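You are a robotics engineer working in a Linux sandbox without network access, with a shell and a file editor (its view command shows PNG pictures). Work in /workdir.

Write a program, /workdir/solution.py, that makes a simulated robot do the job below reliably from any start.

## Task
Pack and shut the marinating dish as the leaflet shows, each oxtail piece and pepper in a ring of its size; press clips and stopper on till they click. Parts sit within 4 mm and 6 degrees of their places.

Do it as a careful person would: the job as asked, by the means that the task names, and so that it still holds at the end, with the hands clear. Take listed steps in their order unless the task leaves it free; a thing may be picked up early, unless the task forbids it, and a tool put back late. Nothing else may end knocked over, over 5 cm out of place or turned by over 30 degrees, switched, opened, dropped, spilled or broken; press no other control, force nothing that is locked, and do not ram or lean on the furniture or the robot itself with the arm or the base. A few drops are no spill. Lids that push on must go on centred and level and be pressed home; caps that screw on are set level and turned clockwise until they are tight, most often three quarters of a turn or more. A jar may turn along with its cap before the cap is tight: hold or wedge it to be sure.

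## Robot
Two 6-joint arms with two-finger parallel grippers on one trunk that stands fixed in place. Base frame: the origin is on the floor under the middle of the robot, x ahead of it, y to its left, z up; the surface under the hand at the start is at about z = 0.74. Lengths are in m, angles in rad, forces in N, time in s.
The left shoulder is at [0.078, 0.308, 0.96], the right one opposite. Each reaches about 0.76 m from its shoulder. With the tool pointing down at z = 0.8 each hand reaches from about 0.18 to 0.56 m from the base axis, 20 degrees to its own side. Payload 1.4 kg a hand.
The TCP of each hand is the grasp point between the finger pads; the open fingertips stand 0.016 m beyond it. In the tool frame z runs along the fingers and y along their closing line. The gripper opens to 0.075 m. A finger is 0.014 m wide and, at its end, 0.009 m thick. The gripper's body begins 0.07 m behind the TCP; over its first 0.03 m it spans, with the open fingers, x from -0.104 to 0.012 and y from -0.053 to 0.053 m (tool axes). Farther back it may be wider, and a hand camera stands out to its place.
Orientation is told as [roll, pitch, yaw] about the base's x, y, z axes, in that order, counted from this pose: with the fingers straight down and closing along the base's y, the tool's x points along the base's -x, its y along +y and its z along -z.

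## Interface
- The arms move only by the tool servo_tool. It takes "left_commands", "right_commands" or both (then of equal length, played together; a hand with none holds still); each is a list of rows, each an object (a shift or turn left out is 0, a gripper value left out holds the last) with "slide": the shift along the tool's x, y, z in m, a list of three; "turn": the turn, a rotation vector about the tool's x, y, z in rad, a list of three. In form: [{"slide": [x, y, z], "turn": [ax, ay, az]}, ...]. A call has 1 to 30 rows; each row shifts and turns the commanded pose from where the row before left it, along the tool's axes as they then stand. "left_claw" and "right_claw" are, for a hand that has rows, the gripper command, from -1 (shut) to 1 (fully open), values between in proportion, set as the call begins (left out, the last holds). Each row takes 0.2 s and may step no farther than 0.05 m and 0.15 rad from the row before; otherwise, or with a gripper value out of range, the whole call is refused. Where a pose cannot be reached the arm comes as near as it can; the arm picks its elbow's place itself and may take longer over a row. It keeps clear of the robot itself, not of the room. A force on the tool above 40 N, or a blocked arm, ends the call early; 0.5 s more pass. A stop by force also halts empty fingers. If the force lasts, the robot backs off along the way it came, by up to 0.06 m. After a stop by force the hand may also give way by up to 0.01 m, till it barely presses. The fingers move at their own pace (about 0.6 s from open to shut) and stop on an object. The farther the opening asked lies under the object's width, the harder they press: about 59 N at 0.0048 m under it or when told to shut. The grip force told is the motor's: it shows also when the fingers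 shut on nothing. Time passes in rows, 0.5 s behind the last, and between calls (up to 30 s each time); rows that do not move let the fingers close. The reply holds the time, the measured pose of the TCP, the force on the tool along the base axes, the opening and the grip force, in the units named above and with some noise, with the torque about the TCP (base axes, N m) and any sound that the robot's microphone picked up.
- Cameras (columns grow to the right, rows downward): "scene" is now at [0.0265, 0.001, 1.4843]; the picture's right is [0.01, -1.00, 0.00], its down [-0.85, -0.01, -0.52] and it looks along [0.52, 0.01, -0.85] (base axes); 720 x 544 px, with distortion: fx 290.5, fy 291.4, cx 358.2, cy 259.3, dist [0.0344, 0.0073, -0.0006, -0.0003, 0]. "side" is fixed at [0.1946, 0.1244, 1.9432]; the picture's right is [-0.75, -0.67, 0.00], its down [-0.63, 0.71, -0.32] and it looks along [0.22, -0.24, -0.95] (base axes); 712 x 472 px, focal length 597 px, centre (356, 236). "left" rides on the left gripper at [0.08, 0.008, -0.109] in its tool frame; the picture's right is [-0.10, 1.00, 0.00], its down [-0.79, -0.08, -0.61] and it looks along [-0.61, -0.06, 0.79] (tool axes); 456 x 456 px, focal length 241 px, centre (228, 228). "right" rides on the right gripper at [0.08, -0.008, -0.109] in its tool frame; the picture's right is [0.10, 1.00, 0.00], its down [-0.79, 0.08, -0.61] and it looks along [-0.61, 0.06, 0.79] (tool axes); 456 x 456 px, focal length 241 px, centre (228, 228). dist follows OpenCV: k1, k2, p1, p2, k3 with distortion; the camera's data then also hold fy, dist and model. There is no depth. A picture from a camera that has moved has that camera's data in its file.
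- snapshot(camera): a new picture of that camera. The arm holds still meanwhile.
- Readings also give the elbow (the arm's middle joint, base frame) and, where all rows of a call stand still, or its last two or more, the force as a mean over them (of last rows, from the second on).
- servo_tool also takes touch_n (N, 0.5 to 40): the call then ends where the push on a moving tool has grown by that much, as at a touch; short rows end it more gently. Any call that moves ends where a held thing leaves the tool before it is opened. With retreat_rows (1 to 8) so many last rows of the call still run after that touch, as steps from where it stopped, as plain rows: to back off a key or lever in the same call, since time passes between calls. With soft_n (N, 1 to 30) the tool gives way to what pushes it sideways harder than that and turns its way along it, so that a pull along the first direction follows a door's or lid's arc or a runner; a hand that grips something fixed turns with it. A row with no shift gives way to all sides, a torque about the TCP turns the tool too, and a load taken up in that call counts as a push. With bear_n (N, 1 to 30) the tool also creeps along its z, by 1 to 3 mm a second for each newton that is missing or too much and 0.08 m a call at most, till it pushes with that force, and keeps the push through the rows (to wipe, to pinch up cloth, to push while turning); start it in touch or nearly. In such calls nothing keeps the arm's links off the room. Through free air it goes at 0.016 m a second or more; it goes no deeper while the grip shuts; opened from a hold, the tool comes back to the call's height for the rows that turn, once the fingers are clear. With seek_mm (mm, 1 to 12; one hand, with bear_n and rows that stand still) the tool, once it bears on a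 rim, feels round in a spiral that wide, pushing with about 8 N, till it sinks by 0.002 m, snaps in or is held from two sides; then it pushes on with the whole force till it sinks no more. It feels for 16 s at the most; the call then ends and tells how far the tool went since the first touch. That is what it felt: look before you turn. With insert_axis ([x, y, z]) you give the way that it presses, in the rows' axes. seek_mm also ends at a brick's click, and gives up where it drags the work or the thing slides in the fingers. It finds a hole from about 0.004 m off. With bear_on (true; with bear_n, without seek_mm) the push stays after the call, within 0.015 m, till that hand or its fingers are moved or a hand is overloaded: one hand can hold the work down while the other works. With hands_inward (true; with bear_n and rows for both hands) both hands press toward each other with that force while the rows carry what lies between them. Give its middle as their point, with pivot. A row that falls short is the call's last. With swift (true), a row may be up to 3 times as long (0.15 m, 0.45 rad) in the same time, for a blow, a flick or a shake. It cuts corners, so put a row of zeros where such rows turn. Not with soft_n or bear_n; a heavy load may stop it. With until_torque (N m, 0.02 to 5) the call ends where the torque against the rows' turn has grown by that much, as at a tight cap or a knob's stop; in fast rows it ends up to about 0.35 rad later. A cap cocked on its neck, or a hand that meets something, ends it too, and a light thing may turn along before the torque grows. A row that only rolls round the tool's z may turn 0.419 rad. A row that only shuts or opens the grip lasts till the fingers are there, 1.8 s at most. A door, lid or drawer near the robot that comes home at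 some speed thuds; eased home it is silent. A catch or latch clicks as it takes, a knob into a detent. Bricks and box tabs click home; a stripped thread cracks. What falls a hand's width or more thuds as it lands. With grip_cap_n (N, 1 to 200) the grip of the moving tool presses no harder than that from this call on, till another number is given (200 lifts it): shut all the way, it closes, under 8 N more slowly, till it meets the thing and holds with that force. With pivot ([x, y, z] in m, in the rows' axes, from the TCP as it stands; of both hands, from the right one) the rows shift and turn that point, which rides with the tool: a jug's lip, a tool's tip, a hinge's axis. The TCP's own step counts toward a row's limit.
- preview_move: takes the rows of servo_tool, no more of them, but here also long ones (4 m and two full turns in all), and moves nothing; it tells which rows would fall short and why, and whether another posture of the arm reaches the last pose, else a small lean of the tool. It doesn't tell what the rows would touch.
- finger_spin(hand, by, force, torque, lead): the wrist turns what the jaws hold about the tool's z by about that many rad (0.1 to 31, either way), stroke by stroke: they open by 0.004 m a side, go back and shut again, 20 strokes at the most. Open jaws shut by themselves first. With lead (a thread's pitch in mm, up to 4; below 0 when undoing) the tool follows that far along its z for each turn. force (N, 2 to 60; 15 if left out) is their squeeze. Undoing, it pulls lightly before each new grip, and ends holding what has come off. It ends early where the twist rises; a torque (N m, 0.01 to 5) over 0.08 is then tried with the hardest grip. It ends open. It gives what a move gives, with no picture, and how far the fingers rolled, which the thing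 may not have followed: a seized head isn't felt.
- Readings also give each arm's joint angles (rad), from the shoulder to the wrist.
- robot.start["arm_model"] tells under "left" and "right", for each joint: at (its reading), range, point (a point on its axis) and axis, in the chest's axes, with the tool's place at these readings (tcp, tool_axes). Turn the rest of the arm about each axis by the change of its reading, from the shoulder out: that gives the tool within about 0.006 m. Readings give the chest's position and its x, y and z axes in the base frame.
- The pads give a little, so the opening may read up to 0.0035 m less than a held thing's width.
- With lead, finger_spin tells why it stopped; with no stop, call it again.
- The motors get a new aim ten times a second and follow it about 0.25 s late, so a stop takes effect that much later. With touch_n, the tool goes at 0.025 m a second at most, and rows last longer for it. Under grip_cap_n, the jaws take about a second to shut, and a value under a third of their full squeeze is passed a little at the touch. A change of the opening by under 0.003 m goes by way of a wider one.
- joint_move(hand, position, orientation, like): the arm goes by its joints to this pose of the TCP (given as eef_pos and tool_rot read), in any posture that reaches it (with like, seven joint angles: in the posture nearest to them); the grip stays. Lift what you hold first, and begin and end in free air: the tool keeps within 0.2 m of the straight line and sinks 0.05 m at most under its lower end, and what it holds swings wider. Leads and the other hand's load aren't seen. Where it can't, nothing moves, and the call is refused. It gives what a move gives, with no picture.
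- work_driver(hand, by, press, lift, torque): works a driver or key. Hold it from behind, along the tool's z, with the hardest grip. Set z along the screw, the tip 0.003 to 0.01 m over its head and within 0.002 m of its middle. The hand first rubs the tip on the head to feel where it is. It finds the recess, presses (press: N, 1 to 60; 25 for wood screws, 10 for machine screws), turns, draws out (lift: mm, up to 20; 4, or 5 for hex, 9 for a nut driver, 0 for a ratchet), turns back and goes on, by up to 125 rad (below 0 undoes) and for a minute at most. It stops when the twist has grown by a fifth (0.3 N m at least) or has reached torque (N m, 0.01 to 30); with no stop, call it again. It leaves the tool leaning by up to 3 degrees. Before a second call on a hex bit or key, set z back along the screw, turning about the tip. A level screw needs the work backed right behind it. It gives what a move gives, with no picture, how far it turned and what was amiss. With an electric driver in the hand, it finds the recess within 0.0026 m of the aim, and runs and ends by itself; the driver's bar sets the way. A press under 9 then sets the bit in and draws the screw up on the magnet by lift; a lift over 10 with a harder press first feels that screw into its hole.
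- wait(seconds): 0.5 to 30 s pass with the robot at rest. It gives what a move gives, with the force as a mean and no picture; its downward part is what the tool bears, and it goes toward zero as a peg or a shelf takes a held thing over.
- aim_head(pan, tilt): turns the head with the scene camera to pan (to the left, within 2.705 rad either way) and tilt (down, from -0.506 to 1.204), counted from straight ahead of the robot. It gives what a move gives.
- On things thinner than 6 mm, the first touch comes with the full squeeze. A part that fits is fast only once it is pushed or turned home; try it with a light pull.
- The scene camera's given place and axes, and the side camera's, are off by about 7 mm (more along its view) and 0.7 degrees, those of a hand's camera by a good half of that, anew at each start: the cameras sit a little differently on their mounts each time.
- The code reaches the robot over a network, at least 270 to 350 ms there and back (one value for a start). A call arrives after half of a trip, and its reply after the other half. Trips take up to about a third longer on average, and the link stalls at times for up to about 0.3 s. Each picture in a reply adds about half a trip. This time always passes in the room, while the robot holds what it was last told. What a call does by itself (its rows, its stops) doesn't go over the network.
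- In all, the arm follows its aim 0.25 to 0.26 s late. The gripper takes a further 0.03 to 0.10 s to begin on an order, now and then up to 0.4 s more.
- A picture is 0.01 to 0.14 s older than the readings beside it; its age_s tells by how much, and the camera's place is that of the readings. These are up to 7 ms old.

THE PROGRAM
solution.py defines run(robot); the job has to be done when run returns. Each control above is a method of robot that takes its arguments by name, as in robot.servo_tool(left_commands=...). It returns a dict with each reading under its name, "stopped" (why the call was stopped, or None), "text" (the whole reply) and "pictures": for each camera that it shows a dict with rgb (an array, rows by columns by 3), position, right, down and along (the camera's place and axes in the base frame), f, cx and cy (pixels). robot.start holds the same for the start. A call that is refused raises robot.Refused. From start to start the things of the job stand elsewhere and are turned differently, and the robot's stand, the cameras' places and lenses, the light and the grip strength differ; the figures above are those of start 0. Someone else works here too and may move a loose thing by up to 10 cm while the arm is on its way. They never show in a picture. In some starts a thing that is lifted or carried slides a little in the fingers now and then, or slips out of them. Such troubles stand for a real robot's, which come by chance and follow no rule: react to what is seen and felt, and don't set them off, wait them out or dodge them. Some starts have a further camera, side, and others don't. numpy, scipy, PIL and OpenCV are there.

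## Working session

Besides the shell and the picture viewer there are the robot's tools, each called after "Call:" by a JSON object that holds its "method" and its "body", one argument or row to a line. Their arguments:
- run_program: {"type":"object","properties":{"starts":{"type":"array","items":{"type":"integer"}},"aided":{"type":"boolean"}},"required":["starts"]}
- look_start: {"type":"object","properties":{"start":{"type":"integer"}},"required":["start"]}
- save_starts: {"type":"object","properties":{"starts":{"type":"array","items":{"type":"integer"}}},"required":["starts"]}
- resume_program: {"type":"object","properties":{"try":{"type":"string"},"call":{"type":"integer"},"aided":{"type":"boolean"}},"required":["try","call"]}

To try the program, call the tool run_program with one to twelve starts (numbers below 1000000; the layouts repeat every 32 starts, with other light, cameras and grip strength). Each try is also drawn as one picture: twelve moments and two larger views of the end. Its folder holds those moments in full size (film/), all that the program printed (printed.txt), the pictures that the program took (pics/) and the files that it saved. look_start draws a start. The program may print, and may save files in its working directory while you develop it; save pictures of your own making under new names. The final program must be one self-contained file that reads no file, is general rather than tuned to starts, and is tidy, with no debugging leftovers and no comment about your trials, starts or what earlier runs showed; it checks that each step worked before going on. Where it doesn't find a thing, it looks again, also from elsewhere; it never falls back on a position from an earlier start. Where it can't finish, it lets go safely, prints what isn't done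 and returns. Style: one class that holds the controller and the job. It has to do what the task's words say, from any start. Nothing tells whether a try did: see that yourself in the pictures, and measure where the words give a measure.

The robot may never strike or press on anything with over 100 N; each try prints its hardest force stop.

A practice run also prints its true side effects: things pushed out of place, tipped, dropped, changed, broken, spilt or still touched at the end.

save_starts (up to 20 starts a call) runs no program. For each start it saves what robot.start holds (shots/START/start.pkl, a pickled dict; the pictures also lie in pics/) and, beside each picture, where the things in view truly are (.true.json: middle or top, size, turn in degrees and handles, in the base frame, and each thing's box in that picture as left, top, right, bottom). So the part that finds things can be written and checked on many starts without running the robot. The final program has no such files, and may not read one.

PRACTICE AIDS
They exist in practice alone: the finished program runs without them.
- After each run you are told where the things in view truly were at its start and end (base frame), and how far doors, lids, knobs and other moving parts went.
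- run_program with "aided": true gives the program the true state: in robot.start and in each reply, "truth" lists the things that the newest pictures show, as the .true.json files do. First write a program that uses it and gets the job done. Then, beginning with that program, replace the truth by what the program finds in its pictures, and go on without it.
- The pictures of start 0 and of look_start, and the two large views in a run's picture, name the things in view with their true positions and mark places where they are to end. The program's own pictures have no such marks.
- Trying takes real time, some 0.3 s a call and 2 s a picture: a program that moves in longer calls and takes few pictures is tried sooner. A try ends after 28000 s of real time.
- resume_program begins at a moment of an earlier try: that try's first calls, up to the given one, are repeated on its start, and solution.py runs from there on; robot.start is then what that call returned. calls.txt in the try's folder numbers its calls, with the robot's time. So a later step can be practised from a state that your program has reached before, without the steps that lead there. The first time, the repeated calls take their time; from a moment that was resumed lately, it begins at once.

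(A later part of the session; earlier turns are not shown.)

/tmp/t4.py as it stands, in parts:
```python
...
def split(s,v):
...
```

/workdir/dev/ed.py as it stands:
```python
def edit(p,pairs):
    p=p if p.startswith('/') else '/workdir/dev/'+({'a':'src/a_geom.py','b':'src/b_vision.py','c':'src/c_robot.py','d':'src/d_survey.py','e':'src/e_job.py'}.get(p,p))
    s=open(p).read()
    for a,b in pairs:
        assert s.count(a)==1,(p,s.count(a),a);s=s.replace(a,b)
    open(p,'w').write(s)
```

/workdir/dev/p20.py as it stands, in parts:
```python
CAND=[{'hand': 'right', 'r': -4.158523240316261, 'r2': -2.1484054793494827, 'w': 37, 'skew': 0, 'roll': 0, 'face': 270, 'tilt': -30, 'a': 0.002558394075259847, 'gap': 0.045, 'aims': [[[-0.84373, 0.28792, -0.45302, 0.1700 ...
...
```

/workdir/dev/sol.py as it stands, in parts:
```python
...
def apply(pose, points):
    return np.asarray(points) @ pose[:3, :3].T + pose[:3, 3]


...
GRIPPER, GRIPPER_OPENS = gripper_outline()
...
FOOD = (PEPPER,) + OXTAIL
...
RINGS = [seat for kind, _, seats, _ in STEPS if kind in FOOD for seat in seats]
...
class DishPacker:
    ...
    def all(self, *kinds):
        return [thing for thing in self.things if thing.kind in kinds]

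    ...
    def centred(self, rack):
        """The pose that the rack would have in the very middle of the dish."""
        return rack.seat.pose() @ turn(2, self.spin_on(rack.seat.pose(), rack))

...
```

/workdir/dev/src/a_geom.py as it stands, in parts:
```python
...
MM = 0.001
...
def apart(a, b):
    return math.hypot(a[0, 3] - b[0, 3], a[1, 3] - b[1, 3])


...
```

```bash
cd /workdir/dev; cp -r src src_v12; cat > /tmp/e1.py <<'EOF'
from ed import edit
edit('e',[('''        crept = max(apart(rack.pose @ ring, self.centred(rack) @ ring) for ring in RINGS)
        if crept < (2.2 + 0.5 * self.centrings) * MM or self.centrings == 3:
            return False
        if crept < 3 * MM and max(map(self.astray, self.all(*FOOD))) < 2.7 * MM:
            return False
''','''        crept = max(apart(rack.pose @ ring, self.centred(rack) @ ring) for ring in RINGS)
        if max(apart(rack.pose, self.centred(rack)), 0.7 * crept) < 3.2 * MM or self.centrings == 3:
            return False
'''),
('''0 if seated > most else idle + 1, max''','''0 if seated > most else idle + (0.5 if busy else 1), max''')])
edit('c',[('PATIENCE = 18       # moves without progress before the job is given up','PATIENCE = 18       # setbacks without progress before the job is given up; other such moves count by half')])
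EOF
PYTHONPATH=.:$PYTHONPATH python /tmp/e1.py; cat p20.py; grep -E "PLAN|SETBACK|survey|!!" ../runs/043_start108/notes.txt | cut -c1-220 | tail -n 32; cat src/a_geom.py | sed -n 60,172p
```

```text
CAND=[{'hand': 'right', 'r': -4.158523240316261, 'r2': -2.1484054793494827, 'w': 37, 'skew': 0, 'roll': 0, 'face': 270, 'tilt': -30, 'a': 0.002558394075259847, 'gap': 0.045, 'aims': [[[-0.84373, 0.28792, -0.45302, 0.17003], [0.23962, 0.95724, 0.1621, -0.14251], [0.48032, 0.02822, -0.87664, 0.80954], [0.0, 0.0, 0.0, 1.0]], [[-0.84371, 0.28791, -0.45305, 0.17022], [0.23959, 0.95724, 0.16214, -0.14205], [0.48036, 0.02825, -0.87662, 0.76416], [0.0, 0.0, 0.0, 1.0]]]}, {'hand': 'right', 'r': -3.5532051527517523, 'r2': -1.6901478232315554, 'w': 37, 'skew': 0, 'roll': 0, 'face': 270, 'tilt': -22, 'a': 0.006174470268776962, 'gap': 0.045, 'aims': [[[-0.89808, 0.28852, -0.33198, 0.16893], [0.25826, 0.95688, 0.13296, -0.14132], [0.35603, 0.03367, -0.93387, 0.81138], [0.0, 0.0, 0.0, 1.0]], [[-0.89807, 0.28851, -0.33202, 0.16914], [0.25824, 0.95688, 0.133, -0.14082], [0.35608, 0.03371, -0.93385, 0.76597], [0.0, 0.0, 0.0, 1.0]]]}, {'hand': 'right', 'r': -4.3699544544346605, 'r2': -1.4236748788008375, 'w': 37, 'skew': 0, 'roll': 0, 'face': 270, 'tilt': -15, 'a': 0.01285072946134845, 'gap': 0.045, 'aims': [[[-0.93151, 0.28869, -0.22121, 0.16765], [0.27132, 0.95664, 0.10594, -0.1402], [0.24221, 0.03867, -0.96945, 0.81283], [0.0, 0.0, 0.0, 1.0]], [[-0.9315, 0.28869, -0.22126, 0.16788], [0.27131, 0.95664, 0.10599, -0.13965], [0.24227, 0.0387, -0.96944, 0.76739], [0.0, 0.0, 0.0, 1.0]]]}, {'hand': 'right', 'r': -3.875527644931667, 'r2': -3.875527644931667, 'w': 37, 'skew': 0, 'roll': 0, 'face': 270, 'tilt': -8, 'a': 0.0251034690571693, 'gap': 0.045, 'aims': [[[-0.95137, 0.28858, -0.10774, 0.16607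], [0.2813, 0.95645, 0.07787, -0.13903], [0.12552, 0.04378, -0.99112, 0.81406], [0.0, 0.0, 0.0, 1.0]], [[-0.95137, 0.28858, -0.10779, 0.1663], [0.28129, 0.95645, 0.07792, -0.13841], [0.12559, 0.04381, -0.99112, 0.76859], [0.0, 0.0, 0.0, 1.0]]]}, {'hand': 'right', 'r': -6.885264106981981, 'r2': -6.885264106981981, 'w': 37, 'skew': 0, 'roll': -12, 'face': 270, 'tilt': -30, 'a': 0.0037726995206576047, 'gap': 0.0468, 'aims': [[[-0.81475, 0.28869, -0.50282, 0.16976], [0.33924, 0.94065, -0.00963, -0.14021], [0.4702, -0.17842, -0.86434, 0.80821], [0.0, 0.0, 0.0, 1.0]], [[-0.81474, 0.28868, -0.50286, 0.16992], [0.33922, 0.94066, -0.00959, -0.13973], [0.47025, -0.17839, -0.86432, 0.76288], [0.0, 0.0, 0.0, 1.0]]]}, {'hand': 'right', 'r': -3.2105818580176972, 'r2': -3.0540504382773475, 'w': 37, 'skew': 0, 'roll': -12, 'face': 270, 'tilt': -22, 'a': 0.002631275487189111, 'gap': 0.0468, 'aims': [[[-0.87619, 0.28925, -0.38552, 0.16859], [0.33319, 0.94149, -0.05088, -0.13882], [0.34825, -0.17303, -0.9213, 0.80978], [0.0, 0.0, 0.0, 1.0]], [[-0.87618, 0.28924, -0.38556, 0.16876], [0.33317, 0.9415, -0.05084, -0.1383], [0.3483, -0.173, -0.92128, 0.76443], [0.0, 0.0, 0.0, 1.0]]]}, {'hand': 'right', 'r': -2.9228172949114644, 'r2': -2.9228172949114644, 'w': 37, 'skew': 0, 'roll': -12, 'face': 270, 'tilt': -15, 'a': 0.002862870085620062, 'gap': 0.0468, 'aims': [[[-0.91623, 0.28931, -0.27716, 0.16727], [0.32349, 0.94234, -0.08573, -0.1376], [0.23638, -0.16821, -0.95699, 0.81098], [0.0, 0.0, 0.0, 1.0]], [[-0.91622, 0.2893, -0.2772, 0.16744], [0.32348, 0.94235, -0.08569, -0.13704], [0.23643, -0.16818, -0.95698, 0.7656], [0.0, 0.0, 0.0, 1.0]]]}, {'hand': 'right', 'r': -2.9095315877322308, 'r2': -2.9095315877322308, 'w': 37, 'skew': 0, 'roll': -12, 'face': 270, 'tilt': -8, 'a': 0.004723857686499789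, 'gap': 0.0468, 'aims': [[[-0.94297, 0.289, -0.16519, 0.16568], [0.30994, 0.94328, -0.11898, -0.1364], [0.12144, -0.16339, -0.97906, 0.81195], [0.0, 0.0, 0.0, 1.0]], [[-0.94296, 0.28899, -0.16524, 0.16584], [0.30993, 0.94329, -0.11895, -0.13579], [0.12149, -0.16337, -0.97905, 0.76656], [0.0, 0.0, 0.0, 1.0]]]}, {'hand': 'right', 'r': -9.164247585514026, 'r2': -9.164247585514026, 'w': 37, 'skew': 0, 'roll': -12, 'face': 270, 'tilt': 0, 'a': 0.00790112428277698, 'gap': 0.0468, 'aims': [[[-0.95694, 0.28819, -0.03495, 0.16354], [0.29007, 0.94444, -0.15458, -0.1351], [-0.01154, -0.15806, -0.98736, 0.81272], [0.0, 0.0, 0.0, 1.0]], [[-0.95694, 0.28818, -0.03501, 0.16369], [0.29007, 0.94444, -0.15455, -0.13443], [-0.01148, -0.15805, -0.98736, 0.76732], [0.0, 0.0, 0.0, 1.0]]]}, {'hand': 'right', 'r': -6.885264106981981, 'r2': -6.885264106981981, 'w': 37, 'skew': 0, 'roll': 12, 'face': 270, 'tilt': -30, 'a': 0.006903121002963745, 'gap': 0.0468, 'aims': [[[-0.87223, 0.27493, -0.40451, 0.17009], [0.14003, 0.93281, 0.33206, -0.14517], [0.46863, 0.23299, -0.85212, 0.81021], [0.0, 0.0, 0.0, 1.0]], [[-0.87221, 0.27494, -0.40455, 0.17029], [0.14, 0.9328, 0.3321, -0.14475], [0.46867, 0.23303, -0.85209, 0.76478], [0.0, 0.0, 0.0, 1.0]]]}, {'hand': 'right', 'r': -4.790955929381507, 'r2': -0.675715981623734, 'w': 37, 'skew': 0, 'roll': 12, 'face': 270, 'tilt': -22, 'a': 0.02065794605648746, 'gap': 0.0468, 'aims': [[[-0.91973, 0.27543, -0.27971, 0.16906], [0.18324, 0.93137, 0.3146, -0.14427], [0.34717, 0.2381, -0.90708, 0.81225], [0.0, 0.0, 0.0, 1.0]], [[-0.91972, 0.27543, -0.27975, 0.1693], [0.18321, 0.93136, 0.31465, -0.14381], [0.34721, 0.23814, -0.90705, 0.76677], [0.0, 0.0, 0.0, 1.0]]]}, {'hand': 'right', 'r': -3.025382616490652, 'r2': -0.23992773226862163, 'w': 37, 'skew': 0, 'roll': 12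, 'face': 270, 'tilt': -15, 'a': 0.0511721215764773, 'gap': 0.0468, 'aims': [[[-0.94677, 0.27557, -0.16641, 0.16784], [0.21886, 0.93008, 0.29504, -0.14334], [0.23608, 0.24292, -0.94088, 0.81392], [0.0, 0.0, 0.0, 1.0]], [[-0.94676, 0.27558, -0.16646, 0.16812], [0.21884, 0.93007, 0.2951, -0.14282], [0.23614, 0.24296, -0.94086, 0.76839], [0.0, 0.0, 0.0, 1.0]]]}, {'hand': 'right', 'r': -6.323301579207699, 'r2': -6.323301579207699, 'w': 37, 'skew': 0, 'roll': 12, 'face': 270, 'tilt': -8, 'a': 0.11821230184972127, 'gap': 0.0468, 'aims': [[[-0.95993, 0.27552, -0.0512, 0.16631], [0.25208, 0.92875, 0.27182, -0.14227], [0.12245, 0.24802, -0.96098, 0.81542], [0.0, 0.0, 0.0, 1.0]], [[-0.95992, 0.27553, -0.05126, 0.16662], [0.25206, 0.92873, 0.27188, -0.14168], [0.12251, 0.24806, -0.96097, 0.76984], [0.0, 0.0, 0.0, 1.0]]]}, {'hand': 'right', 'r': -7.521612564544589, 'r2': 0.4996937909779207, 'w': 37, 'skew': 12, 'roll': 0, 'face': 270, 'tilt': -30, 'a': 0.002285644613980649, 'gap': 0.04751804828023496, 'aims': [[[-0.87773, 0.08292, -0.47192, 0.16929], [0.061, 0.99624, 0.0616, -0.14073], [0.47525, 0.02528, -0.87949, 0.80898], [0.0, 0.0, 0.0, 1.0]], [[-0.87772, 0.08292, -0.47195, 0.16945], [0.06098, 0.99623, 0.06164, -0.14024], [0.47529, 0.02532, -0.87947, 0.76363], [0.0, 0.0, 0.0, 1.0]]]}, {'hand': 'right', 'r': -4.860695018981393, 'r2': 0.5882244251693132, 'w': 37, 'skew': 12, 'roll': 0, 'face': 270, 'tilt': -22, 'a': 0.0029362252658795425, 'gap': 0.04751804828023496, 'aims': [[[-0.9343, 0.08353, -0.34656, 0.16821], [0.06754, 0.99603, 0.05797, -0.13988], [0.35002, 0.03076, -0.93624, 0.81082], [0.0, 0.0, 0.0, 1.0]], [[-0.93429, 0.08353, -0.3466, 0.16839], [0.06752, 0.99603, 0.05801, -0.13936], [0.35006, 0.0308, -0.93622, 0.76544], [0.0, 0.0, 0.0, 1.0]]]}, {'hand': 'right', 'r': -4.3699544544346605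, 'r2': 0.648697458766846, 'w': 37, 'skew': 12, 'roll': 0, 'face': 270, 'tilt': -15, 'a': 0.006795528426448937, 'gap': 0.04751804828023496, 'aims': [[[-0.96918, 0.08366, -0.23171, 0.16697], [0.07296, 0.99585, 0.0544, -0.13911], [0.2353, 0.03582, -0.97126, 0.8123], [0.0, 0.0, 0.0, 1.0]], [[-0.96917, 0.08366, -0.23176, 0.16717], [0.07294, 0.99585, 0.05444, -0.13854], [0.23535, 0.03586, -0.97125, 0.76689], [0.0, 0.0, 0.0, 1.0]]]}, {'hand': 'right', 'r': -1.5253697837587181, 'r2': 0.638392898240445, 'w': 37, 'skew': 12, 'roll': 0, 'face': 270, 'tilt': -8, 'a': 0.015306710451705511, 'gap': 0.04751804828023496, 'aims': [[[-0.98998, 0.08345, -0.11393, 0.16545], [0.07812, 0.99567, 0.05049, -0.13831], [0.11765, 0.04108, -0.99221, 0.8136], [0.0, 0.0, 0.0, 1.0]], [[-0.98997, 0.08345, -0.11398, 0.16566], [0.07811, 0.99566, 0.05053, -0.13769], [0.11771, 0.04112, -0.9922, 0.76816], [0.0, 0.0, 0.0, 1.0]]]}, {'hand': 'right', 'r': -4.499433256585411, 'r2': -4.119409488183498, 'w': 37, 'skew': 12, 'roll': 0, 'face': 270, 'tilt': 0, 'a': 0.03622698278053112, 'gap': 0.04751804828023496, 'aims': [[[-0.99632, 0.08282, 0.02192, 0.16338], [0.08375, 0.99544, 0.04557, -0.13739], [-0.01805, 0.04724, -0.99872, 0.81481], [0.0, 0.0, 0.0, 1.0]], [[-0.99632, 0.08282, 0.02186, 0.16358], [0.08375, 0.99544, 0.04561, -0.1367], [-0.01799, 0.04728, -0.99872, 0.76933], [0.0, 0.0, 0.0, 1.0]]]}, {'hand': 'right', 'r': -7.704465246523404, 'r2': -7.147029944734262, 'w': 37, 'skew': 12, 'roll': -12, 'face': 270, 'tilt': -30, 'a': 0.006585727127019642, 'gap': 0.049318048280234957, 'aims': [[[-0.87007, 0.08816, -0.48497, 0.16857], [0.16409, 0.97956, -0.11632, -0.13841], [0.46481, -0.18079, -0.86676, 0.80777], [0.0, 0.0, 0.0, 1.0]], [[-0.87006, 0.08815, -0.48501, 0.1687], [0.16407, 0.97957, -0.11629, -0.13791], [0.46485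, -0.18075, -0.86674, 0.76246], [0.0, 0.0, 0.0, 1.0]]]}, {'hand': 'right', 'r': -4.3547095769003485, 'r2': 0.3680195777432333, 'w': 37, 'skew': 12, 'roll': -12, 'face': 270, 'tilt': -22, 'a': 0.003012130929400239, 'gap': 0.049318048280234957, 'aims': [[[-0.92842, 0.08857, -0.36082, 0.16736], [0.14499, 0.98054, -0.13239, -0.13734], [0.34207, -0.17523, -0.92319, 0.80937], [0.0, 0.0, 0.0, 1.0]], [[-0.92841, 0.08856, -0.36086, 0.16751], [0.14497, 0.98054, -0.13235, -0.1368], [0.34211, -0.17519, -0.92318, 0.76404], [0.0, 0.0, 0.0, 1.0]]]}, {'hand': 'right', 'r': -2.9552977701680536, 'r2': 0.40758166828511505, 'w': 37, 'skew': 12, 'roll': -12, 'face': 270, 'tilt': -15, 'a': 0.0024800791143879527, 'gap': 0.049318048280234957, 'aims': [[[-0.96501, 0.08847, -0.24682, 0.16603], [0.12679, 0.98143, -0.14394, -0.13643], [0.2295, -0.1702, -0.95831, 0.81061], [0.0, 0.0, 0.0, 1.0]], [[-0.965, 0.08846, -0.24687, 0.16617], [0.12678, 0.98144, -0.1439, -0.13585], [0.22955, -0.17017, -0.95831, 0.76526], [0.0, 0.0, 0.0, 1.0]]]}, {'hand': 'right', 'r': -2.8169086756894854, 'r2': 0.43062927462022044, 'w': 37, 'skew': 12, 'roll': -12, 'face': 270, 'tilt': -8, 'a': 0.0034632167655928043, 'gap': 0.049318048280234957, 'aims': [[[-0.98765, 0.08796, -0.12964, 0.16444], [0.10758, 0.98235, -0.15303, -0.13556], [0.11389, -0.16509, -0.97968, 0.81166], [0.0, 0.0, 0.0, 1.0]], [[-0.98765, 0.08795, -0.12969, 0.16458], [0.10757, 0.98235, -0.153, -0.13493], [0.11394, -0.16506, -0.97968, 0.76629], [0.0, 0.0, 0.0, 1.0]]]}, {'hand': 'right', 'r': -4.474843483960919, 'r2': -4.474843483960919, 'w': 37, 'skew': 12, 'roll': -12, 'face': 270, 'tilt': 0, 'a': 0.006971257349147079, 'gap': 0.049318048280234957, 'aims': [[[-0.9962, 0.08688, 0.00594, 0.16233], [0.08481, 0.9834, -0.1604, -0.13466], [-0.01977, -0.15928, -0.98703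, 0.81257], [0.0, 0.0, 0.0, 1.0]], [[-0.9962, 0.08687, 0.00588, 0.16245], [0.08481, 0.98341, -0.16037, -0.13398], [-0.01972, -0.15926, -0.98704, 0.76717], [0.0, 0.0, 0.0, 1.0]]]}, {'hand': 'right', 'r': -7.394371643553284, 'r2': -7.147029944734262, 'w': 37, 'skew': 12, 'roll': 12, 'face': 270, 'tilt': -30, 'a': 0.002508413450874062, 'gap': 0.049318048280234957, 'aims': [[[-0.88476, 0.07439, -0.46007, 0.16981], [-0.042, 0.97043, 0.23769, -0.1434], [0.46415, 0.22962, -0.85548, 0.80952], [0.0, 0.0, 0.0, 1.0]], [[-0.88474, 0.07439, -0.4601, 0.16999], [-0.04203, 0.97042, 0.23772, -0.14295], [0.46418, 0.22966, -0.85545, 0.76414], [0.0, 0.0, 0.0, 1.0]]]}, {'hand': 'right', 'r': -4.472228378872678, 'r2': 0.7673460510585237, 'w': 37, 'skew': 12, 'roll': 12, 'face': 270, 'tilt': -22, 'a': 0.007958597598173276, 'gap': 0.049318048280234957, 'aims': [[[-0.93976, 0.07502, -0.33349, 0.16886], [-0.00995, 0.9692, 0.24607, -0.14287], [0.34168, 0.23456, -0.91007, 0.81152], [0.0, 0.0, 0.0, 1.0]], [[-0.93975, 0.07503, -0.33353, 0.16908], [-0.00997, 0.96919, 0.24611, -0.14239], [0.34172, 0.23461, -0.91005, 0.76609], [0.0, 0.0, 0.0, 1.0]]]}, {'hand': 'right', 'r': -3.5285378651121504, 'r2': 0.8540298201011721, 'w': 37, 'skew': 12, 'roll': 12, 'face': 270, 'tilt': -15, 'a': 0.021723026498914593, 'gap': 0.049318048280234957, 'aims': [[[-0.97311, 0.07522, -0.2177, 0.16774], [0.01888, 0.96804, 0.25007, -0.14233], [0.22955, 0.23923, -0.94344, 0.81318], [0.0, 0.0, 0.0, 1.0]], [[-0.9731, 0.07522, -0.21775, 0.16799], [0.01886, 0.96803, 0.25012, -0.1418], [0.2296, 0.23928, -0.94341, 0.7677], [0.0, 0.0, 0.0, 1.0]]]}, {'hand': 'right', 'r': -2.4352235305204974, 'r2': 0.7622863272378242, 'w': 37, 'skew': 12, 'roll': 12, 'face': 270, 'tilt': -8, 'a': 0.05711416748528911, 'gap': 0.049318048280234957, 'aims':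 [[[-0.99224, 0.07512, -0.09912, 0.16633], [0.04813, 0.9668, 0.25094, -0.14169], [0.11468, 0.24423, -0.96291, 0.8147], [0.0, 0.0, 0.0, 1.0]], [[-0.99223, 0.07513, -0.09917, 0.16661], [0.04812, 0.96679, 0.25099, -0.14111], [0.11473, 0.24427, -0.9629, 0.76917], [0.0, 0.0, 0.0, 1.0]]]}, {'hand': 'right', 'r': -5.909965038037418, 'r2': -3.563809052101588, 'w': 37, 'skew': 12, 'roll': 12, 'face': 270, 'tilt': 0, 'a': 0.16083336785024135, 'gap': 0.049318048280234957, 'aims': [[[-0.9965, 0.07476, 0.0374, 0.16437], [0.08173, 0.96527, 0.24812, -0.14085], [-0.01755, 0.25031, -0.96801, 0.81621], [0.0, 0.0, 0.0, 1.0]], [[-0.9965, 0.07477, 0.03734, 0.16467], [0.08173, 0.96526, 0.24818, -0.14018], [-0.01748, 0.25036, -0.968, 0.77063], [0.0, 0.0, 0.0, 1.0]]]}, {'hand': 'right', 'r': -8.499738363262608, 'r2': 0.4157218845855593, 'w': 37, 'skew': 21, 'roll': 0, 'face': 270, 'tilt': -30, 'a': 0.00325542866886174, 'gap': 0.04827636297312127, 'aims': [[[-0.8785, -0.07374, -0.47201, 0.16853], [-0.07567, 0.99702, -0.01491, -0.13945], [0.47171, 0.02262, -0.88147, 0.80862], [0.0, 0.0, 0.0, 1.0]], [[-0.87848, -0.07374, -0.47205, 0.16868], [-0.0757, 0.99702, -0.01487, -0.13894], [0.47174, 0.02266, -0.88145, 0.7633], [0.0, 0.0, 0.0, 1.0]]]}, {'hand': 'right', 'r': -8.726211801041995, 'r2': 0.5184968239911819, 'w': 37, 'skew': 21, 'roll': 0, 'face': 270, 'tilt': -22, 'a': 0.002092626980530059, 'gap': 0.04827636297312127, 'aims': [[[-0.93502, -0.07314, -0.34698, 0.1675], [-0.07833, 0.99693, 0.00092, -0.13884], [0.34585, 0.02804, -0.93787, 0.81046], [0.0, 0.0, 0.0, 1.0]], [[-0.935, -0.07315, -0.34702, 0.16767], [-0.07834, 0.99693, 0.00095, -0.1383], [0.34588, 0.02808, -0.93786, 0.7651], [0.0, 0.0, 0.0, 1.0]]]}, {'hand': 'right', 'r': -5.267781002564018, 'r2': 0.5903072074236722, 'w': 37, 'skew': 21,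 'roll': 0, 'face': 270, 'tilt': -15, 'a': 0.004499053972265771, 'gap': 0.04827636297312127, 'aims': [[[-0.96988, -0.07304, -0.23238, 0.16633], [-0.07871, 0.99678, 0.01522, -0.13832], [0.23052, 0.03305, -0.97251, 0.81196], [0.0, 0.0, 0.0, 1.0]], [[-0.96987, -0.07304, -0.23242, 0.16651], [-0.07873, 0.99678, 0.01526, -0.13773], [0.23056, 0.03309, -0.97249, 0.76656], [0.0, 0.0, 0.0, 1.0]]]}, {'hand': 'right', 'r': -1.5817607483665785, 'r2': 0.6148286056402564, 'w': 37, 'skew': 21, 'roll': 0, 'face': 270, 'tilt': -8, 'a': 0.011067121579017033, 'gap': 0.04827636297312127, 'aims': [[[-0.99068, -0.07331, -0.11477, 0.16489], [-0.07719, 0.99657, 0.02971, -0.13779], [0.1122, 0.03829, -0.99295, 0.8133], [0.0, 0.0, 0.0, 1.0]], [[-0.99068, -0.07331, -0.11483, 0.16508], [-0.0< truncated 33840 characters > -0.16302], [0.32223, -0.07973, -0.9433, 0.81392], [0.0, 0.0, 0.0, 1.0]], [[-0.93628, -0.17393, -0.30517, 0.16151], [-0.13971, 0.98152, -0.13076, -0.1638], [0.32227, -0.07979, -0.94328, 0.76882], [0.0, 0.0, 0.0, 1.0]]]}, {'hand': 'left', 'r': -7.369954454434606, 'r2': -4.854009804890161, 'w': 37, 'skew': 29, 'roll': 0, 'face': 270, 'tilt': -15, 'a': 0.10856813865164797, 'gap': 0.048117883088099035, 'aims': [[[-0.966, -0.17384, -0.19136, 0.16098], [-0.15518, 0.98189, -0.10864, -0.1643], [0.20678, -0.07525, -0.97549, 0.81574], [0.0, 0.0, 0.0, 1.0]], [[-0.96599, -0.17385, -0.19139, 0.1608], [-0.15518, 0.98189, -0.10871, -0.1651], [0.20682, -0.07531, -0.97548, 0.77064], [0.0, 0.0, 0.0, 1.0]]]}, {'hand': 'left', 'r': -7.219761855269416, 'r2': -7.219761855269416, 'w': 37, 'skew': 29, 'roll': 0, 'face': 270, 'tilt': -8, 'a': 0.09469990710459891, 'gap': 0.048117883088099035, 'aims': [[[-0.98186, -0.17407, -0.07517, 0.15997], [-0.16764, 0.98219, -0.08485, -0.16549], [0.0886, -0.07071, -0.99355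, 0.81739], [0.0, 0.0, 0.0, 1.0]], [[-0.98186, -0.17408, -0.07521, 0.15979], [-0.16764, 0.98219, -0.08491, -0.1663], [0.08865, -0.07076, -0.99355, 0.77228], [0.0, 0.0, 0.0, 1.0]]]}, {'hand': 'left', 'r': -7.209386279291463, 'r2': -7.209386279291463, 'w': 37, 'skew': 29, 'roll': -12, 'face': 270, 'tilt': -30, 'a': 0.02551570471455758, 'gap': 0.04991788308809903, 'aims': [[[-0.90726, -0.16375, -0.38737, 0.16216], [-0.02901, 0.94325, -0.3308, -0.16092], [0.41956, -0.28889, -0.86053, 0.81284], [0.0, 0.0, 0.0, 1.0]], [[-0.90725, -0.16379, -0.38739, 0.16198], [-0.029, 0.94323, -0.33088, -0.16169], [0.4196, -0.28896, -0.86049, 0.7677], [0.0, 0.0, 0.0, 1.0]]]}, {'hand': 'left', 'r': -4.989702829230655, 'r2': -4.989702829230655, 'w': 37, 'skew': 29, 'roll': -12, 'face': 270, 'tilt': -22, 'a': 0.017648725778604074, 'gap': 0.04991788308809903, 'aims': [[[-0.95167, -0.1642, -0.25953, 0.16166], [-0.07588, 0.94458, -0.31939, -0.16218], [0.29759, -0.28426, -0.91139, 0.81537], [0.0, 0.0, 0.0, 1.0]], [[-0.95166, -0.16423, -0.25956, 0.16148], [-0.07588, 0.94456, -0.31946, -0.16296], [0.29763, -0.28432, -0.91136, 0.77022], [0.0, 0.0, 0.0, 1.0]]]}, {'hand': 'left', 'r': -4.129564659713994, 'r2': -4.129564659713994, 'w': 37, 'skew': 29, 'roll': -12, 'face': 270, 'tilt': -15, 'a': 0.014951724063678569, 'gap': 0.04991788308809903, 'aims': [[[-0.97573, -0.16491, -0.1441, 0.16087], [-0.11493, 0.94569, -0.30406, -0.1632], [0.18642, -0.28012, -0.94169, 0.81742], [0.0, 0.0, 0.0, 1.0]], [[-0.97572, -0.16493, -0.14413, 0.16069], [-0.11493, 0.94567, -0.30413, -0.16399], [0.18646, -0.28018, -0.94166, 0.77226], [0.0, 0.0, 0.0, 1.0]]]}, {'hand': 'left', 'r': -9.365746223541985, 'r2': -9.365746223541985, 'w': 37, 'skew': 29, 'roll': -12, 'face': 270, 'tilt': -8, 'a': 0.014759624524958576, 'gap': 0.04991788308809903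, 'aims': [[[-0.98576, -0.16594, -0.02704, 0.15976], [-0.15158, 0.94675, -0.28407, -0.16415], [0.07274, -0.27592, -0.95842, 0.81927], [0.0, 0.0, 0.0, 1.0]], [[-0.98576, -0.16596, -0.02708, 0.15958], [-0.15158, 0.94673, -0.28413, -0.16495], [0.07279, -0.27598, -0.9584, 0.7741], [0.0, 0.0, 0.0, 1.0]]]}, {'hand': 'left', 'r': -8.5544580780703, 'r2': -8.000271104093528, 'w': 37, 'skew': 29, 'roll': 12, 'face': 270, 'tilt': -30, 'a': 5.10711244158068, 'gap': 0.04991788308809903, 'aims': [[[-0.8633, -0.17475, -0.47348, 0.16181], [-0.212, 0.97692, 0.026, -0.16155], [0.45801, 0.12282, -0.88042, 0.81032], [0.0, 0.0, 0.0, 1.0]], [[-0.86328, -0.17476, -0.4735, 0.16164], [-0.21199, 0.97693, 0.02593, -0.16233], [0.45805, 0.12277, -0.88041, 0.76528], [0.0, 0.0, 0.0, 1.0]]]}, {'hand': 'left', 'r': -11.811988230109938, 'r2': -6.710590131251595, 'w': 37, 'skew': 29, 'roll': 12, 'face': 270, 'tilt': -22, 'a': 3.699277039420148, 'gap': 0.04991788308809903, 'aims': [[[-0.92008, -0.1734, -0.35125, 0.16149], [-0.20699, 0.97649, 0.06012, -0.16337], [0.33257, 0.12802, -0.93435, 0.81219], [0.0, 0.0, 0.0, 1.0]], [[-0.92007, -0.17341, -0.35128, 0.16133], [-0.20698, 0.9765, 0.06006, -0.16418], [0.33261, 0.12797, -0.93434, 0.76715], [0.0, 0.0, 0.0, 1.0]]]}, {'hand': 'left', 'r': -11.349970905672492, 'r2': -5.752231564337587, 'w': 37, 'skew': 29, 'roll': 12, 'face': 270, 'tilt': -15, 'a': 3.151219862428881, 'gap': 0.04991788308809903, 'aims': [[[-0.95555, -0.17252, -0.2391, 0.16087], [-0.19854, 0.97603, 0.08918, -0.16485], [0.21798, 0.13269, -0.96689, 0.81373], [0.0, 0.0, 0.0, 1.0]], [[-0.95554, -0.17253, -0.23913, 0.16071], [-0.19853, 0.97603, 0.08913, -0.16568], [0.21802, 0.13264, -0.96689, 0.76869], [0.0, 0.0, 0.0, 1.0]]]}, {'hand': 'left', 'r': -5.642114852302163, 'r2': -5.642114852302163, 'w': 37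, 'skew': 29, 'roll': 12, 'face': 270, 'tilt': -8, 'a': 2.939861535676307, 'gap': 0.04991788308809903, 'aims': [[[-0.9773, -0.17195, -0.12376, 0.15996], [-0.18645, 0.97547, 0.11701, -0.16622], [0.10061, 0.13743, -0.98539, 0.81512], [0.0, 0.0, 0.0, 1.0]], [[-0.9773, -0.17195, -0.1238, 0.15979], [-0.18645, 0.97548, 0.11695, -0.16707], [0.10065, 0.13738, -0.98539, 0.77009], [0.0, 0.0, 0.0, 1.0]]]}, {'hand': 'left', 'r': -11.526592335750166, 'r2': -11.526592335750166, 'w': 37, 'skew': 29, 'roll': 12, 'face': 270, 'tilt': 0, 'a': 3.003560429143085, 'gap': 0.04991788308809903, 'aims': [[[-0.9851, -0.1717, 0.00986, 0.1586], [-0.16843, 0.97473, 0.14674, -0.16762], [-0.03481, 0.14289, -0.98913, 0.81649], [0.0, 0.0, 0.0, 1.0]], [[-0.9851, -0.1717, 0.00983, 0.15842], [-0.16843, 0.97474, 0.14669, -0.16848], [-0.03477, 0.14285, -0.98913, 0.77146], [0.0, 0.0, 0.0, 1.0]]]}]
def _probe(s):
    for h in SIDE: s.park(h)
    for h in SIDE: s.drive(h,[],4,gap=.05)
    for c in CAND:
        h=c['hand'];a,b=map(np.array,c['aims']);P=[s.arms[h].aim,upright(.35,-.3*SIDE[h],.97,-.5*SIDE[h])@DOWN,shift(.1,0,.1)@a,shift(z=.05)@a,a,b]
        rows=[{"slide":t[:3].tolist(),"turn":t[3:].tolist()} for t in (between(x,y) for x,y in zip(P,P[1:]))]
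        t=s.robot.preview_move(**{h+'_commands':rows})['text']
        s.note(h,c['w'],c['face'],'skew',c['skew'],'roll',c['roll'],'tilt',c['tilt'],'r %.1f %.1f a %.1f'%(c['r'],c['r2'],c['a']),t[:160])
Dev.probe=_probe
558 1378s   !!   left hand out of reach, approached as far as the arm can: row 2 (row 2: the arm would meet the robot's body; short by 0.011 m and 0.017 rad)
558 1378s SETBACK the left hand was stopped on its way
561 1386s survey 17 dish[-8.2 -15.3 -0.0 0.6] clip stop[-8.9 -15.5 0.0 -32.3]
562 1386s survey 17 dish[-8.2 -15.3 -0.0 0.6] clip stop[-8.9 -15.5 0.0 -32.3]
562 1386s PLAN clip [158.3 -161.3 740.0] right REST [260.0 -4.0 744.0] cost 14.3 w37 face 270 tilt -8 spin 75 skew 21 roll 0  cpu 3.5
563 1396s   !!   right hand out of reach, approached as far as the arm can: row 19 (row 19: the arm would meet the robot's body; short by 0.009 m and 0.035 rad)
563 1396s SETBACK the right hand was stopped on its way
566 1403s survey 17 dish[-8.2 -15.3 -0.0 0.6] clip stop[-8.9 -15.5 0.0 -32.3]
567 1403s survey 17 dish[-8.2 -15.3 -0.0 0.6] clip stop[-8.9 -15.5 0.0 -32.3]
567 1403s PLAN clip [158.3 -161.3 740.0] left REST [260.0 -4.0 744.0] cost 15.1 w37 face 270 tilt -8 spin 120 skew 21 roll 0  cpu 4.2
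569 1418s   !!   left hand out of reach, approached as far as the arm can: row 4 (row 4: the arm would meet the robot's body; short by 0.012 m and 0.017 rad)
569 1418s SETBACK the left hand was stopped on its way
573 1428s survey 17 dish[-8.2 -15.3 -0.0 0.6] clip stop[-8.9 -15.5 0.0 -32.3]
574 1428s survey 17 dish[-8.2 -15.3 -0.0 0.6] clip stop[-8.9 -15.5 0.0 -32.3]
574 1428s PLAN clip [158.3 -161.3 740.0] right REST [260.0 -4.0 744.0] cost 16.7 w37 face 270 tilt 0 spin 75 skew 21 roll 0  cpu 4.3
575 1439s   !!   right hand out of reach, approached as far as the arm can: row 19 (row 19: the arm would meet the robot's body; short by 0.011 m and 0.035 rad)
575 1439s SETBACK the right hand was stopped on its way
577 1444s survey 17 dish[-8.2 -15.3 -0.0 0.6] clip stop[-8.9 -15.5 0.0 -32.3]
578 1444s survey 17 dish[-8.2 -15.3 -0.0 0.6] clip stop[-8.9 -15.5 0.0 -32.3]
578 1444s PLAN clip [158.3 -161.3 740.0] left REST [260.0 -4.0 744.0] cost 17.5 w37 face 270 tilt -8 spin 120 skew 21 roll 0  cpu 3.8
580 1458s   !!   left hand out of reach, approached as far as the arm can: row 2 (row 2: the arm would meet the robot's body; short by 0.012 m and 0.017 rad)
580 1458s SETBACK the left hand was stopped on its way
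583 1466s survey 17 dish[-8.2 -15.3 -0.0 0.6] clip stop[-8.9 -15.5 0.0 -32.3]
584 1466s survey 17 dish[-8.2 -15.3 -0.0 0.6] clip stop[-8.9 -15.5 0.0 -32.3]
584 1466s PLAN clip [158.3 -161.3 740.0] right REST [260.0 -4.0 744.0] cost 18.7 w37 face 270 tilt -8 spin 75 skew 21 roll -12  cpu 3.2
585 1476s   !!   right hand out of reach, approached as far as the arm can: row 20 (row 20: the arm would meet the robot's body; short by 0.008 m and 0.035 rad)
585 1476s SETBACK the right hand was stopped on its way
588 1482s survey 17 dish[-8.2 -15.3 -0.0 0.6] clip stop[-8.9 -15.5 0.0 -32.3]
589 1482s survey 17 dish[-8.2 -15.3 -0.0 0.6] clip stop[-8.9 -15.5 0.0 -32.3]
589 1482s PLAN clip [158.3 -161.3 740.0] left REST [260.0 -4.0 744.0] cost 19.3 w37 face 270 tilt -8 spin 120 skew 21 roll -12  cpu 2.8
591 1495s   !!   left hand out of reach, approached as far as the arm can: row 2 (row 2: the arm would meet the robot's body; short by 0.01 m and 0.017 rad)
591 1495s SETBACK the left hand was stopped on its way
    return points @ poses[:, :3, :3].transpose(0, 2, 1) + poses[:, None, :3, 3]


def heading(pose):
    return math.atan2(pose[1, 0] - pose[0, 1], pose[0, 0] + pose[1, 1])


def lean(pose):
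    return math.acos(min(1.0, max(-1.0, pose[2, 2])))


def apart(a, b):
    return math.hypot(a[0, 3] - b[0, 3], a[1, 3] - b[1, 3])


def wrap(angle, period=2 * math.pi):
    return (angle + period / 2) % period - period / 2


DOWN = np.diag([-1.0, 1.0, -1.0, 1.0])


# ---------------------------------------------------------------- the arms

SHOULDER = {"right": np.array([0.06, -0.3, 0.96]), "left": np.array([0.06, 0.3, 0.96])}
UPPER_ARM, FOREARM, CRANK, WRIST = 0.264, math.hypot(0.06, 0.245), math.atan2(0.06, 0.245), 0.074
FLANGE = np.array([0.044, 0.0, 0.1663])
LOWEST = np.array([-2.4, -1.536, CRANK, -1.536, -1.536, -2.059])
HIGHEST = np.array([2.4, 2.059, 3.054, 1.536, 1.536, 2.059])
STIFFNESS = np.array([80.0, 80.0, 80.0, 10.0, 10.0, 10.0])      # N m a radian
MOUNT = {hand: upright(0.0801, -side * 0.0079, -0.1093, (90 - side * 5.6) * DEG) @ turn(0, -37.74 * DEG)
         for hand, side in SIDE.items()}                        # the camera in the tool's frame, as it is told


def forward(hand, q):
    return (upright(*SHOULDER[hand], q[0]) @ shift(0.02) @ turn(1, q[1]) @ shift(z=UPPER_ARM) @ turn(1, q[2])
            @ shift(-0.06, 0, 0.245) @ turn(1, q[3]) @ shift(z=WRIST) @ turn(0, q[4]) @ turn(2, q[5]) @ shift(*FLANGE))


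def inverse(hand, pose):
    """Joint angles for one tool pose or an array of them; a pose too far away gives a straight elbow."""
    axes = pose[..., :3, :3]
    wrist = pose[..., :3, 3] - axes @ FLANGE - SHOULDER[hand]
    swing = np.arctan2(wrist[..., 1], wrist[..., 0])
    m = turn(2, -swing)[..., :3, :3] @ axes
    pitch = np.arctan2(m[..., 0, 2], m[..., 2, 2]) % (2 * math.pi)
    out = np.hypot(wrist[..., 0], wrist[..., 1]) - 0.02 - WRIST * np.sin(pitch)
    up = wrist[..., 2] - WRIST * np.cos(pitch)
    bend = np.arccos(np.clip((out ** 2 + up ** 2 - UPPER_ARM ** 2 - FOREARM ** 2) / (2 * UPPER_ARM * FOREARM), -1, 1))
    raised = np.arctan2(out, up) - np.arctan2(FOREARM * np.sin(bend), UPPER_ARM + FOREARM * np.cos(bend))
    return np.stack([swing, raised, bend + CRANK, pitch - raised - bend - CRANK,
                     np.arcsin(np.clip(-m[..., 1, 2], -1, 1)), np.arctan2(m[..., 1, 0], m[..., 1, 1])], -1)


def give(hand, q):
    """By how much the joints' aims must lead for each newton that the tool is to push along x, y and z."""
    slopes = np.array([(forward(hand, q + 1e-5 * axis) - forward(hand, q))[:3, 3] / 1e-5 for axis in np.eye(6)])
    return slopes / STIFFNESS[:, None]


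def gripper_outline():
    """Points on the edges of the shut gripper, and for each the way in which it moves as the jaws open."""
    def line(a, b, spacing):
        return np.linspace(a, b, int(np.linalg.norm(np.subtract(a, b)) / spacing) + 2)

    steps = [(16, -7, 7, 9.5, 4.5), (4.5, -34, 7, 10, 4.5), (-13, -54, 8, 18, 5), (-32.5, -104, 12, 20, 8)]
    finger = np.vstack([np.vstack([line((fin, y, z), (back, y, z), spacing) for y in (0, thick)]
                                  + [[(x, thick / 2, z) for x in (fin, back)]]
                                  + [[(x, y, z - 9) for x in (fin, back) for y in (0, thick)]])
                        for z, fin, back, thick, spacing in steps])
    body = [line((x, -53, z), (x, 53, z), 18) for x in (-104, 12) for z in (-62, -100)]
    body += [line((-104, y, -62), (12, y, -62), 18) for y in (-53, 53)]
    body += [line((12, y, -102), (66, y, -102), 14) for y in (-14, 14)]
    body += [line((x, -22, z), (x, 22, z), 15) for x, z in ((62, -104), (82, -92), (100, -108), (98, -132))]
    body = np.vstack(body)
    points = np.vstack([finger, finger * (1, -1, 1), body]) * MM
    return points, np.outer(np.repeat([0.5, -0.5, 0.0], [len(finger), len(finger), len(body)]), (0, 1, 0))


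GRIPPER, GRIPPER_OPENS = gripper_outline()
FINGER = np.array([(x, y, z) for z, fin, back, thick in ((16, -7, 7, 9), (-24, -37, 9, 14), (-54, -104, 12, 17))
                   for x in (fin, back) for y in (0, thick)]) * MM     # as the camera sees it, level by level
WIDEST = 0.075
PINCH = 0.010       # how far beyond the TCP the pads hold a part


@dataclass
class Block:
    """An obstacle: a box about the origin of its pose, with rounded upright edges."""
    pose: np.ndarray
    half: np.ndarray
    corner: float = 0.0

    def distance(self, points):
        over = np.abs((points - self.pose[:3, 3]) @ self.pose[:3, :3]) - self.half
        x, y, z = over[..., 0] + self.corner, over[..., 1] + self.corner, over[..., 2]
        flat = np.hypot(np.maximum(x, 0), np.maximum(y, 0)) + np.minimum(np.maximum(x, y), 0) - self.corner
        return np.hypot(np.maximum(flat, 0), np.maximum(z, 0)) + np.minimum(np.maximum(flat, z), 0)


def clearance(points, blocks, enough):
    """For each row of points, the least distance to the table and to the blocks, as far as it is under enough."""
    cloud = points.reshape(-1, 3)
    x, y, z = np.ascontiguousarray(cloud.T)
    least = np.minimum(z - TABLE, enough)
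    low, high = np.array([x.min(), y.min(), z.min()]), np.array([x.max(), y.max(), z.max()])
    for block in blocks:
        middle, reach = block.pose[:3, 3], np.abs(block.pose[:3, :3]) @ block.half + enough
        if (low < middle + reach).all() and (high > middle - reach).all():
            near = np.flatnonzero(z < middle[2] + reach[2])
            near = near[(np.abs(x[near] - middle[0]) < reach[0]) & (np.abs(y[near] - middle[1]) < reach[1])]
            least[near] = np.minimum(least[near], block.distance(cloud[near]))
    return least.reshape(points.shape[:-1]).min(-1)
```

```bash
cd /workdir/dev; grep -n -A75 "^class Grip" src/*.py | cut -d- -f3- | cut -c1-130 | head -130; cat ../runs/042_start140/printed.txt | head -50
```

```text
src/b_vision.py:27:class Grip:
    turns: tuple            # ways in which the hand may face, in 24ths of a turn from the part's x
    width: float
    height: float
    cost: float = 0.0
    spare: float = 8        # how much wider the jaws must be as they come down
    skew: float = 0.0       # a turn and a roll of the hand that the part follows as the jaws shut
    roll: float = 0.0
    locks: bool = False     # held by its corners, the part does not follow the turn
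    beyond: float = 0.0     # how far past the part's middle the fingers are
    plain: "Grip" = None    # for a makeshift, the grip that it ends in

    def tool(self, facing, tilt, shut=False):
        """The tool's pose in the frame of the part."""
        askew = turn(2, self.skew * self.locks) if shut else turn(2, self.skew) @ turn(0, self.roll)
        pads = turn(2, facing) @ shift(self.beyond * MM, 0, self.height * MM)
        return pads @ askew @ turn(1, -tilt) @ DOWN @ shift(z=-PINCH)


def with_makeshifts(grip, length, skews, rolls=(), offsets=()):
    """A grip on a block of that length, and askew ones that serve to bring the part out of a tight or far place."""
    grips = [grip]
    for skew, roll, beyond in itertools.product((0, *skews, *np.negative(skews)), (0, *rolls), (0, *offsets)):
        if (skew or roll or beyond) and not (roll and beyond):
            across = grip.width * math.cos(skew * DEG) + length * abs(math.sin(skew * DEG)) + 0.15 * abs(roll)
            cost = grip.cost + 1 + 6 * (skew / max(skews)) ** 2 + abs(roll) / 3 + beyond / 2
            grips.append(replace(grip, cost=cost, spare=8 + across - grip.width, skew=skew * DEG, roll=roll * DEG,
                                 locks=grip.width > length, beyond=beyond, plain=grip))
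    return tuple(grips)


@dataclass(eq=False)
class Kind:
    name: str
    layers: list            # (colour, least step of that colour at an edge, convex solids that show it)
    bulk: list              # (x, y, half x, half y, low, high, corner radius) of the room it takes
    patch: tuple = None     # (colour, its height, its length, its width) as seen from above
    grips: tuple = ()
    turns: tuple = (0, 12)  # turns that leave it as well placed, in 24ths
    swing: float = 6 * DEG  # how far its heading may be off in the head's picture
    force: float = 200.0
    holes: np.ndarray = None


ANY = tuple(range(24))
ALONG = (23, 0, 1, 11, 12, 13)
FLOOR, RIM, PLATE, LID_UNDER, LID_TOP, KNOB_TOP = 6, 60, 7, 8, 12, 34
PEPPER_RINGS, SMALL_RINGS, LARGE_RINGS = [(36, 0), (-36, 0)], [(0, 44), (0, -44)], fourfold(76, 38)
TABS = fourfold(139.5, 38)

DISH = Kind(
    "dish",
    [("glass", 0.06, [np.vstack([lathe((7, 1.5), (7, RIM), x=x, y=y) for x, y in fourfold(118, 75)])]
      + [box(x, y, 15, 13.5, 54, RIM) for x, y in fourfold(138, 38)])],
    [(a * 124, 0, 3, 82, 0, RIM, 0) for a in (1, -1)] + [(0, a * 81, 125, 3, 0, RIM, 0) for a in (1, -1)]
    + [(x, y, 14, 14, 0, RIM, 0) for x, y in TABS])
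RACK = Kind(
    "rack",
    [("teal", 0.12, [box(0, 0, 117.5, 74.5, PLATE - 3, PLATE), box(0, 0, 12, 5, PLATE, 42)]
      + [lathe((radius, PLATE), (radius, PLATE + 8), x=x, y=y)
         for radius, rings in ((28, SMALL_RINGS), (34.5, LARGE_RINGS)) for x, y in rings])],
    [(0, 0, 117.5, 74.5, 0, PLATE + 8, 0), (0, 0, 12, 5, 0, 42, 0)], ("teal", PLATE, 237, 152),
    with_makeshifts(Grip((0, 12), 10, 31), 24, (15, 30)) + with_makeshifts(Grip((6, 18), 24, 31, 0.3), 10, (15, 30))
    + (Grip((0, 12), 10, 37, 1.5),),
    holes=np.array([(x + r * math.cos(k * 60 * DEG), y + r * math.sin(k * 60 * DEG), PLATE - 0.2)
                    for x, y in SMALL_RINGS + LARGE_RINGS for k, r in enumerate([13] * 6 + [0])]
                   + [(x, y, PLATE - 0.2) for x, y in PEPPER_RINGS]) * MM)
RING_WALLS = ("shade", 0.12, [lathe((radius, PLATE - 0.5), (radius - 0.6, PLATE + 4.5), x=x, y=y) for radius, rings
                              in ((17.3, PEPPER_RINGS), (27.4, SMALL_RINGS), (33.7, LARGE_RINGS)) for x, y in rings])
LID = Kind(
    "lid",
    [("teal", 0.10, [lathe((20, LID_TOP), (20, KNOB_TOP))]
      + [box(x + a * 11, y, 1.5, 11.5, LID_TOP, LID_TOP + 3) for x, y in TABS for a in (1, -1)]),
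     ("teal", 0.04, [box(a * 117.5, 0, 2, 68, 1, LID_UNDER) for a in (1, -1)]
      + [box(0, a * 74.5, 111, 2, 1, LID_UNDER) for a in (1, -1)]),
     ("glass", 0.03, [box(0, 0, 125, 82, LID_UNDER, LID_TOP)]
```

```bash
cd /workdir/dev; grep -n -B1 -A8 "^CLIP = " src/b_vision.py | cut -c1-140; cat > /tmp/q1.py <<'EOF'
import re,numpy as np
from sol import *
src=open('p20.py').read().split('\ndef _probe')[0];exec(src)
L=[l for l in open('/workdir/runs/042_start140/notes.txt') if ' skew ' in l]
print(len(L),len(CAND));print(L[0][:260])
for c,l in zip(CAND,L):
    m=re.findall(r'short by ([\d.]+) m',l)
    if not m or c['roll']: continue
    P=np.array(c['aims'][1]);pts=apply(P,GRIPPER+GRIPPER_OPENS*.05);low=pts[pts[:,2]<.855]
    i=low[:,0].argmin()
    if c['tilt'] in(-22,-8) : print(c['hand'],c['w'],c['skew'],c['tilt'],m,'minx %.1f z %.0f'%(low[i,0]*1e3,low[i,2]*1e3),'limit %.1f'%(low[i,0]*1e3+float(m[-1])*1e3))
EOF
PYTHONPATH=.:$PYTHONPATH python /tmp/q1.py; ls ../runs/043_start108/states | sort -n | tail -22 | tr '\n' ' '; grep -E "PLAN" ../runs/043_start108/notes.txt | cut -c1-190 | sed -n '11,20p'
```

```text
125-    (Grip(ALONG, 48, 25), Grip(ANY, 55, 25, 0.7)), ANY, 15 * DEG, 25)
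126:CLIP = Kind(
127-    "clip",
128-    [("blue", 0.2, [box(0, 0, 18.2, 7.1, 16.3, 22.8)] + [box(a * 16.8, 0, 1.4, 7.1, 0.8, 22.8) for a in (1, -1)])],
129-    [(0, 0, 18.5, 8, 0, 23, 0)], ("blue", 16, 41, 21),
130-    with_makeshifts(Grip((6, 18), 37, 17), 16, (12, 21, 29), (-12, 12))
131-    + with_makeshifts(Grip((0, 12), 16, 17, 0.5), 37, (13, 26, 40), (-12, 12), (7,)),
132-    swing=24 * DEG)
133-STOPPER = Kind(
134-    "stopper", [("red", 0.15, [lathe((11, 12.5), (11, 25)), lathe((5.5, 0), (5.5, 12.5))])],
114 114
5 14s right 37 270 skew 0 roll 0 tilt -30 r -4.2 -2.1 a 0.0 right hand would fall short: row 3, 4, 5 (row 3: the arm would meet the robot's body; short by 0.019 m and 0.0 rad; another posture of the arm reaches the last 

right 37 0 -22 ['0.019'] minx 147.6 z 752 limit 166.6
right 37 0 -8 ['0.017'] minx 145.4 z 800 limit 162.4
right 37 12 -22 ['0.012'] minx 153.4 z 752 limit 165.4
right 37 12 -8 ['0.011'] minx 153.7 z 800 limit 164.7
right 37 21 -22 ['0.013'] minx 153.0 z 753 limit 166.0
right 37 21 -8 ['0.013'] minx 153.6 z 803 limit 166.6
right 37 29 -22 ['0.019'] minx 147.8 z 753 limit 166.8
right 37 29 -8 ['0.017'] minx 147.0 z 803 limit 164.0
right 37 -12 -22 ['0.023'] minx 142.4 z 753 limit 165.4
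right 37 -21 -22 ['0.025'] minx 139.2 z 754 limit 164.2
left 37 12 -22 ['0.108'] minx 146.1 z 757 limit 254.1
left 37 12 -8 ['0.054'] minx 145.6 z 807 limit 199.6
left 37 21 -22 ['0.083'] minx 149.0 z 753 limit 232.0
left 37 21 -8 ['0.037'] minx 149.1 z 802 limit 186.1
left 37 29 -22 ['0.049'] minx 144.1 z 753 limit 193.1
left 37 29 -8 ['0.022'] minx 142.6 z 802 limit 164.6
214.pkl 241.pkl 269.pkl 278.pkl 306.pkl 331.pkl 359.pkl 379.pkl 383.pkl 414.pkl 439.pkl 464.pkl 493.pkl 522.pkl 550.pkl 555.pkl 561.pkl 566.pkl 573.pkl 577.pkl 583.pkl 588.pkl 278 691s PLAN large oxtail [221.0 -19.6 744.0] right seat [258.4 -189.6 753.0] cost 4.7 w55 face 285 tilt -8 spin 315   cpu 0.4
310 772s PLAN large oxtail [460.4 215.6 740.0] left REST [260.0 -4.0 744.0] cost 4.3 w48 face 195 tilt 0 spin 180   cpu 4.1
331 829s PLAN large oxtail [260.0 -4.0 744.0] right seat [334.2 -190.2 753.0] cost 4.2 w48 face 345 tilt 0 spin 15   cpu 0.1
379 939s PLAN lid [329.0 -628.0 740.0] right seat [294.9 -266.4 792.0] cost 0.1 w40 face 135 tilt 0 spin 180   cpu 0.0
383 948s PLAN lid [321.8 -641.7 740.0] right seat [296.9 -265.8 792.0] cost 0.1 w40 face 135 tilt 0 spin 180   cpu 0.1
420 1038s PLAN clip [426.4 -297.7 740.0] right seat [334.7 -406.7 786.0] cost 4.2 w37 face 90 tilt -8 spin 180   cpu 1.4
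439 1074s PLAN clip [241.9 -439.1 740.0] right seat [258.0 -127.8 786.0] cost 1.8 w37 face 90 tilt 0 spin 0   cpu 1.3
464 1130s PLAN clip [466.3 -452.5 740.0] right seat [257.1 -404.7 786.0] cost 1.8 w37 face 90 tilt 0 spin 180   cpu 0.6
495 1190s PLAN lid [296.2 -267.6 792.0] right seat [295.6 -267.4 792.0] cost 13.9 w40 face 150 tilt 0 spin 180  SLIDE[-65.0 -37.5 0.0 0.0 0.0 0.0] cpu 28.0
551 1343s PLAN clip [158.3 -161.3 740.0] right REST [260.0 -4.0 744.0] cost 12.1 w37 face 270 tilt 0 spin 75 skew 21 roll 0  cpu 3.4
```

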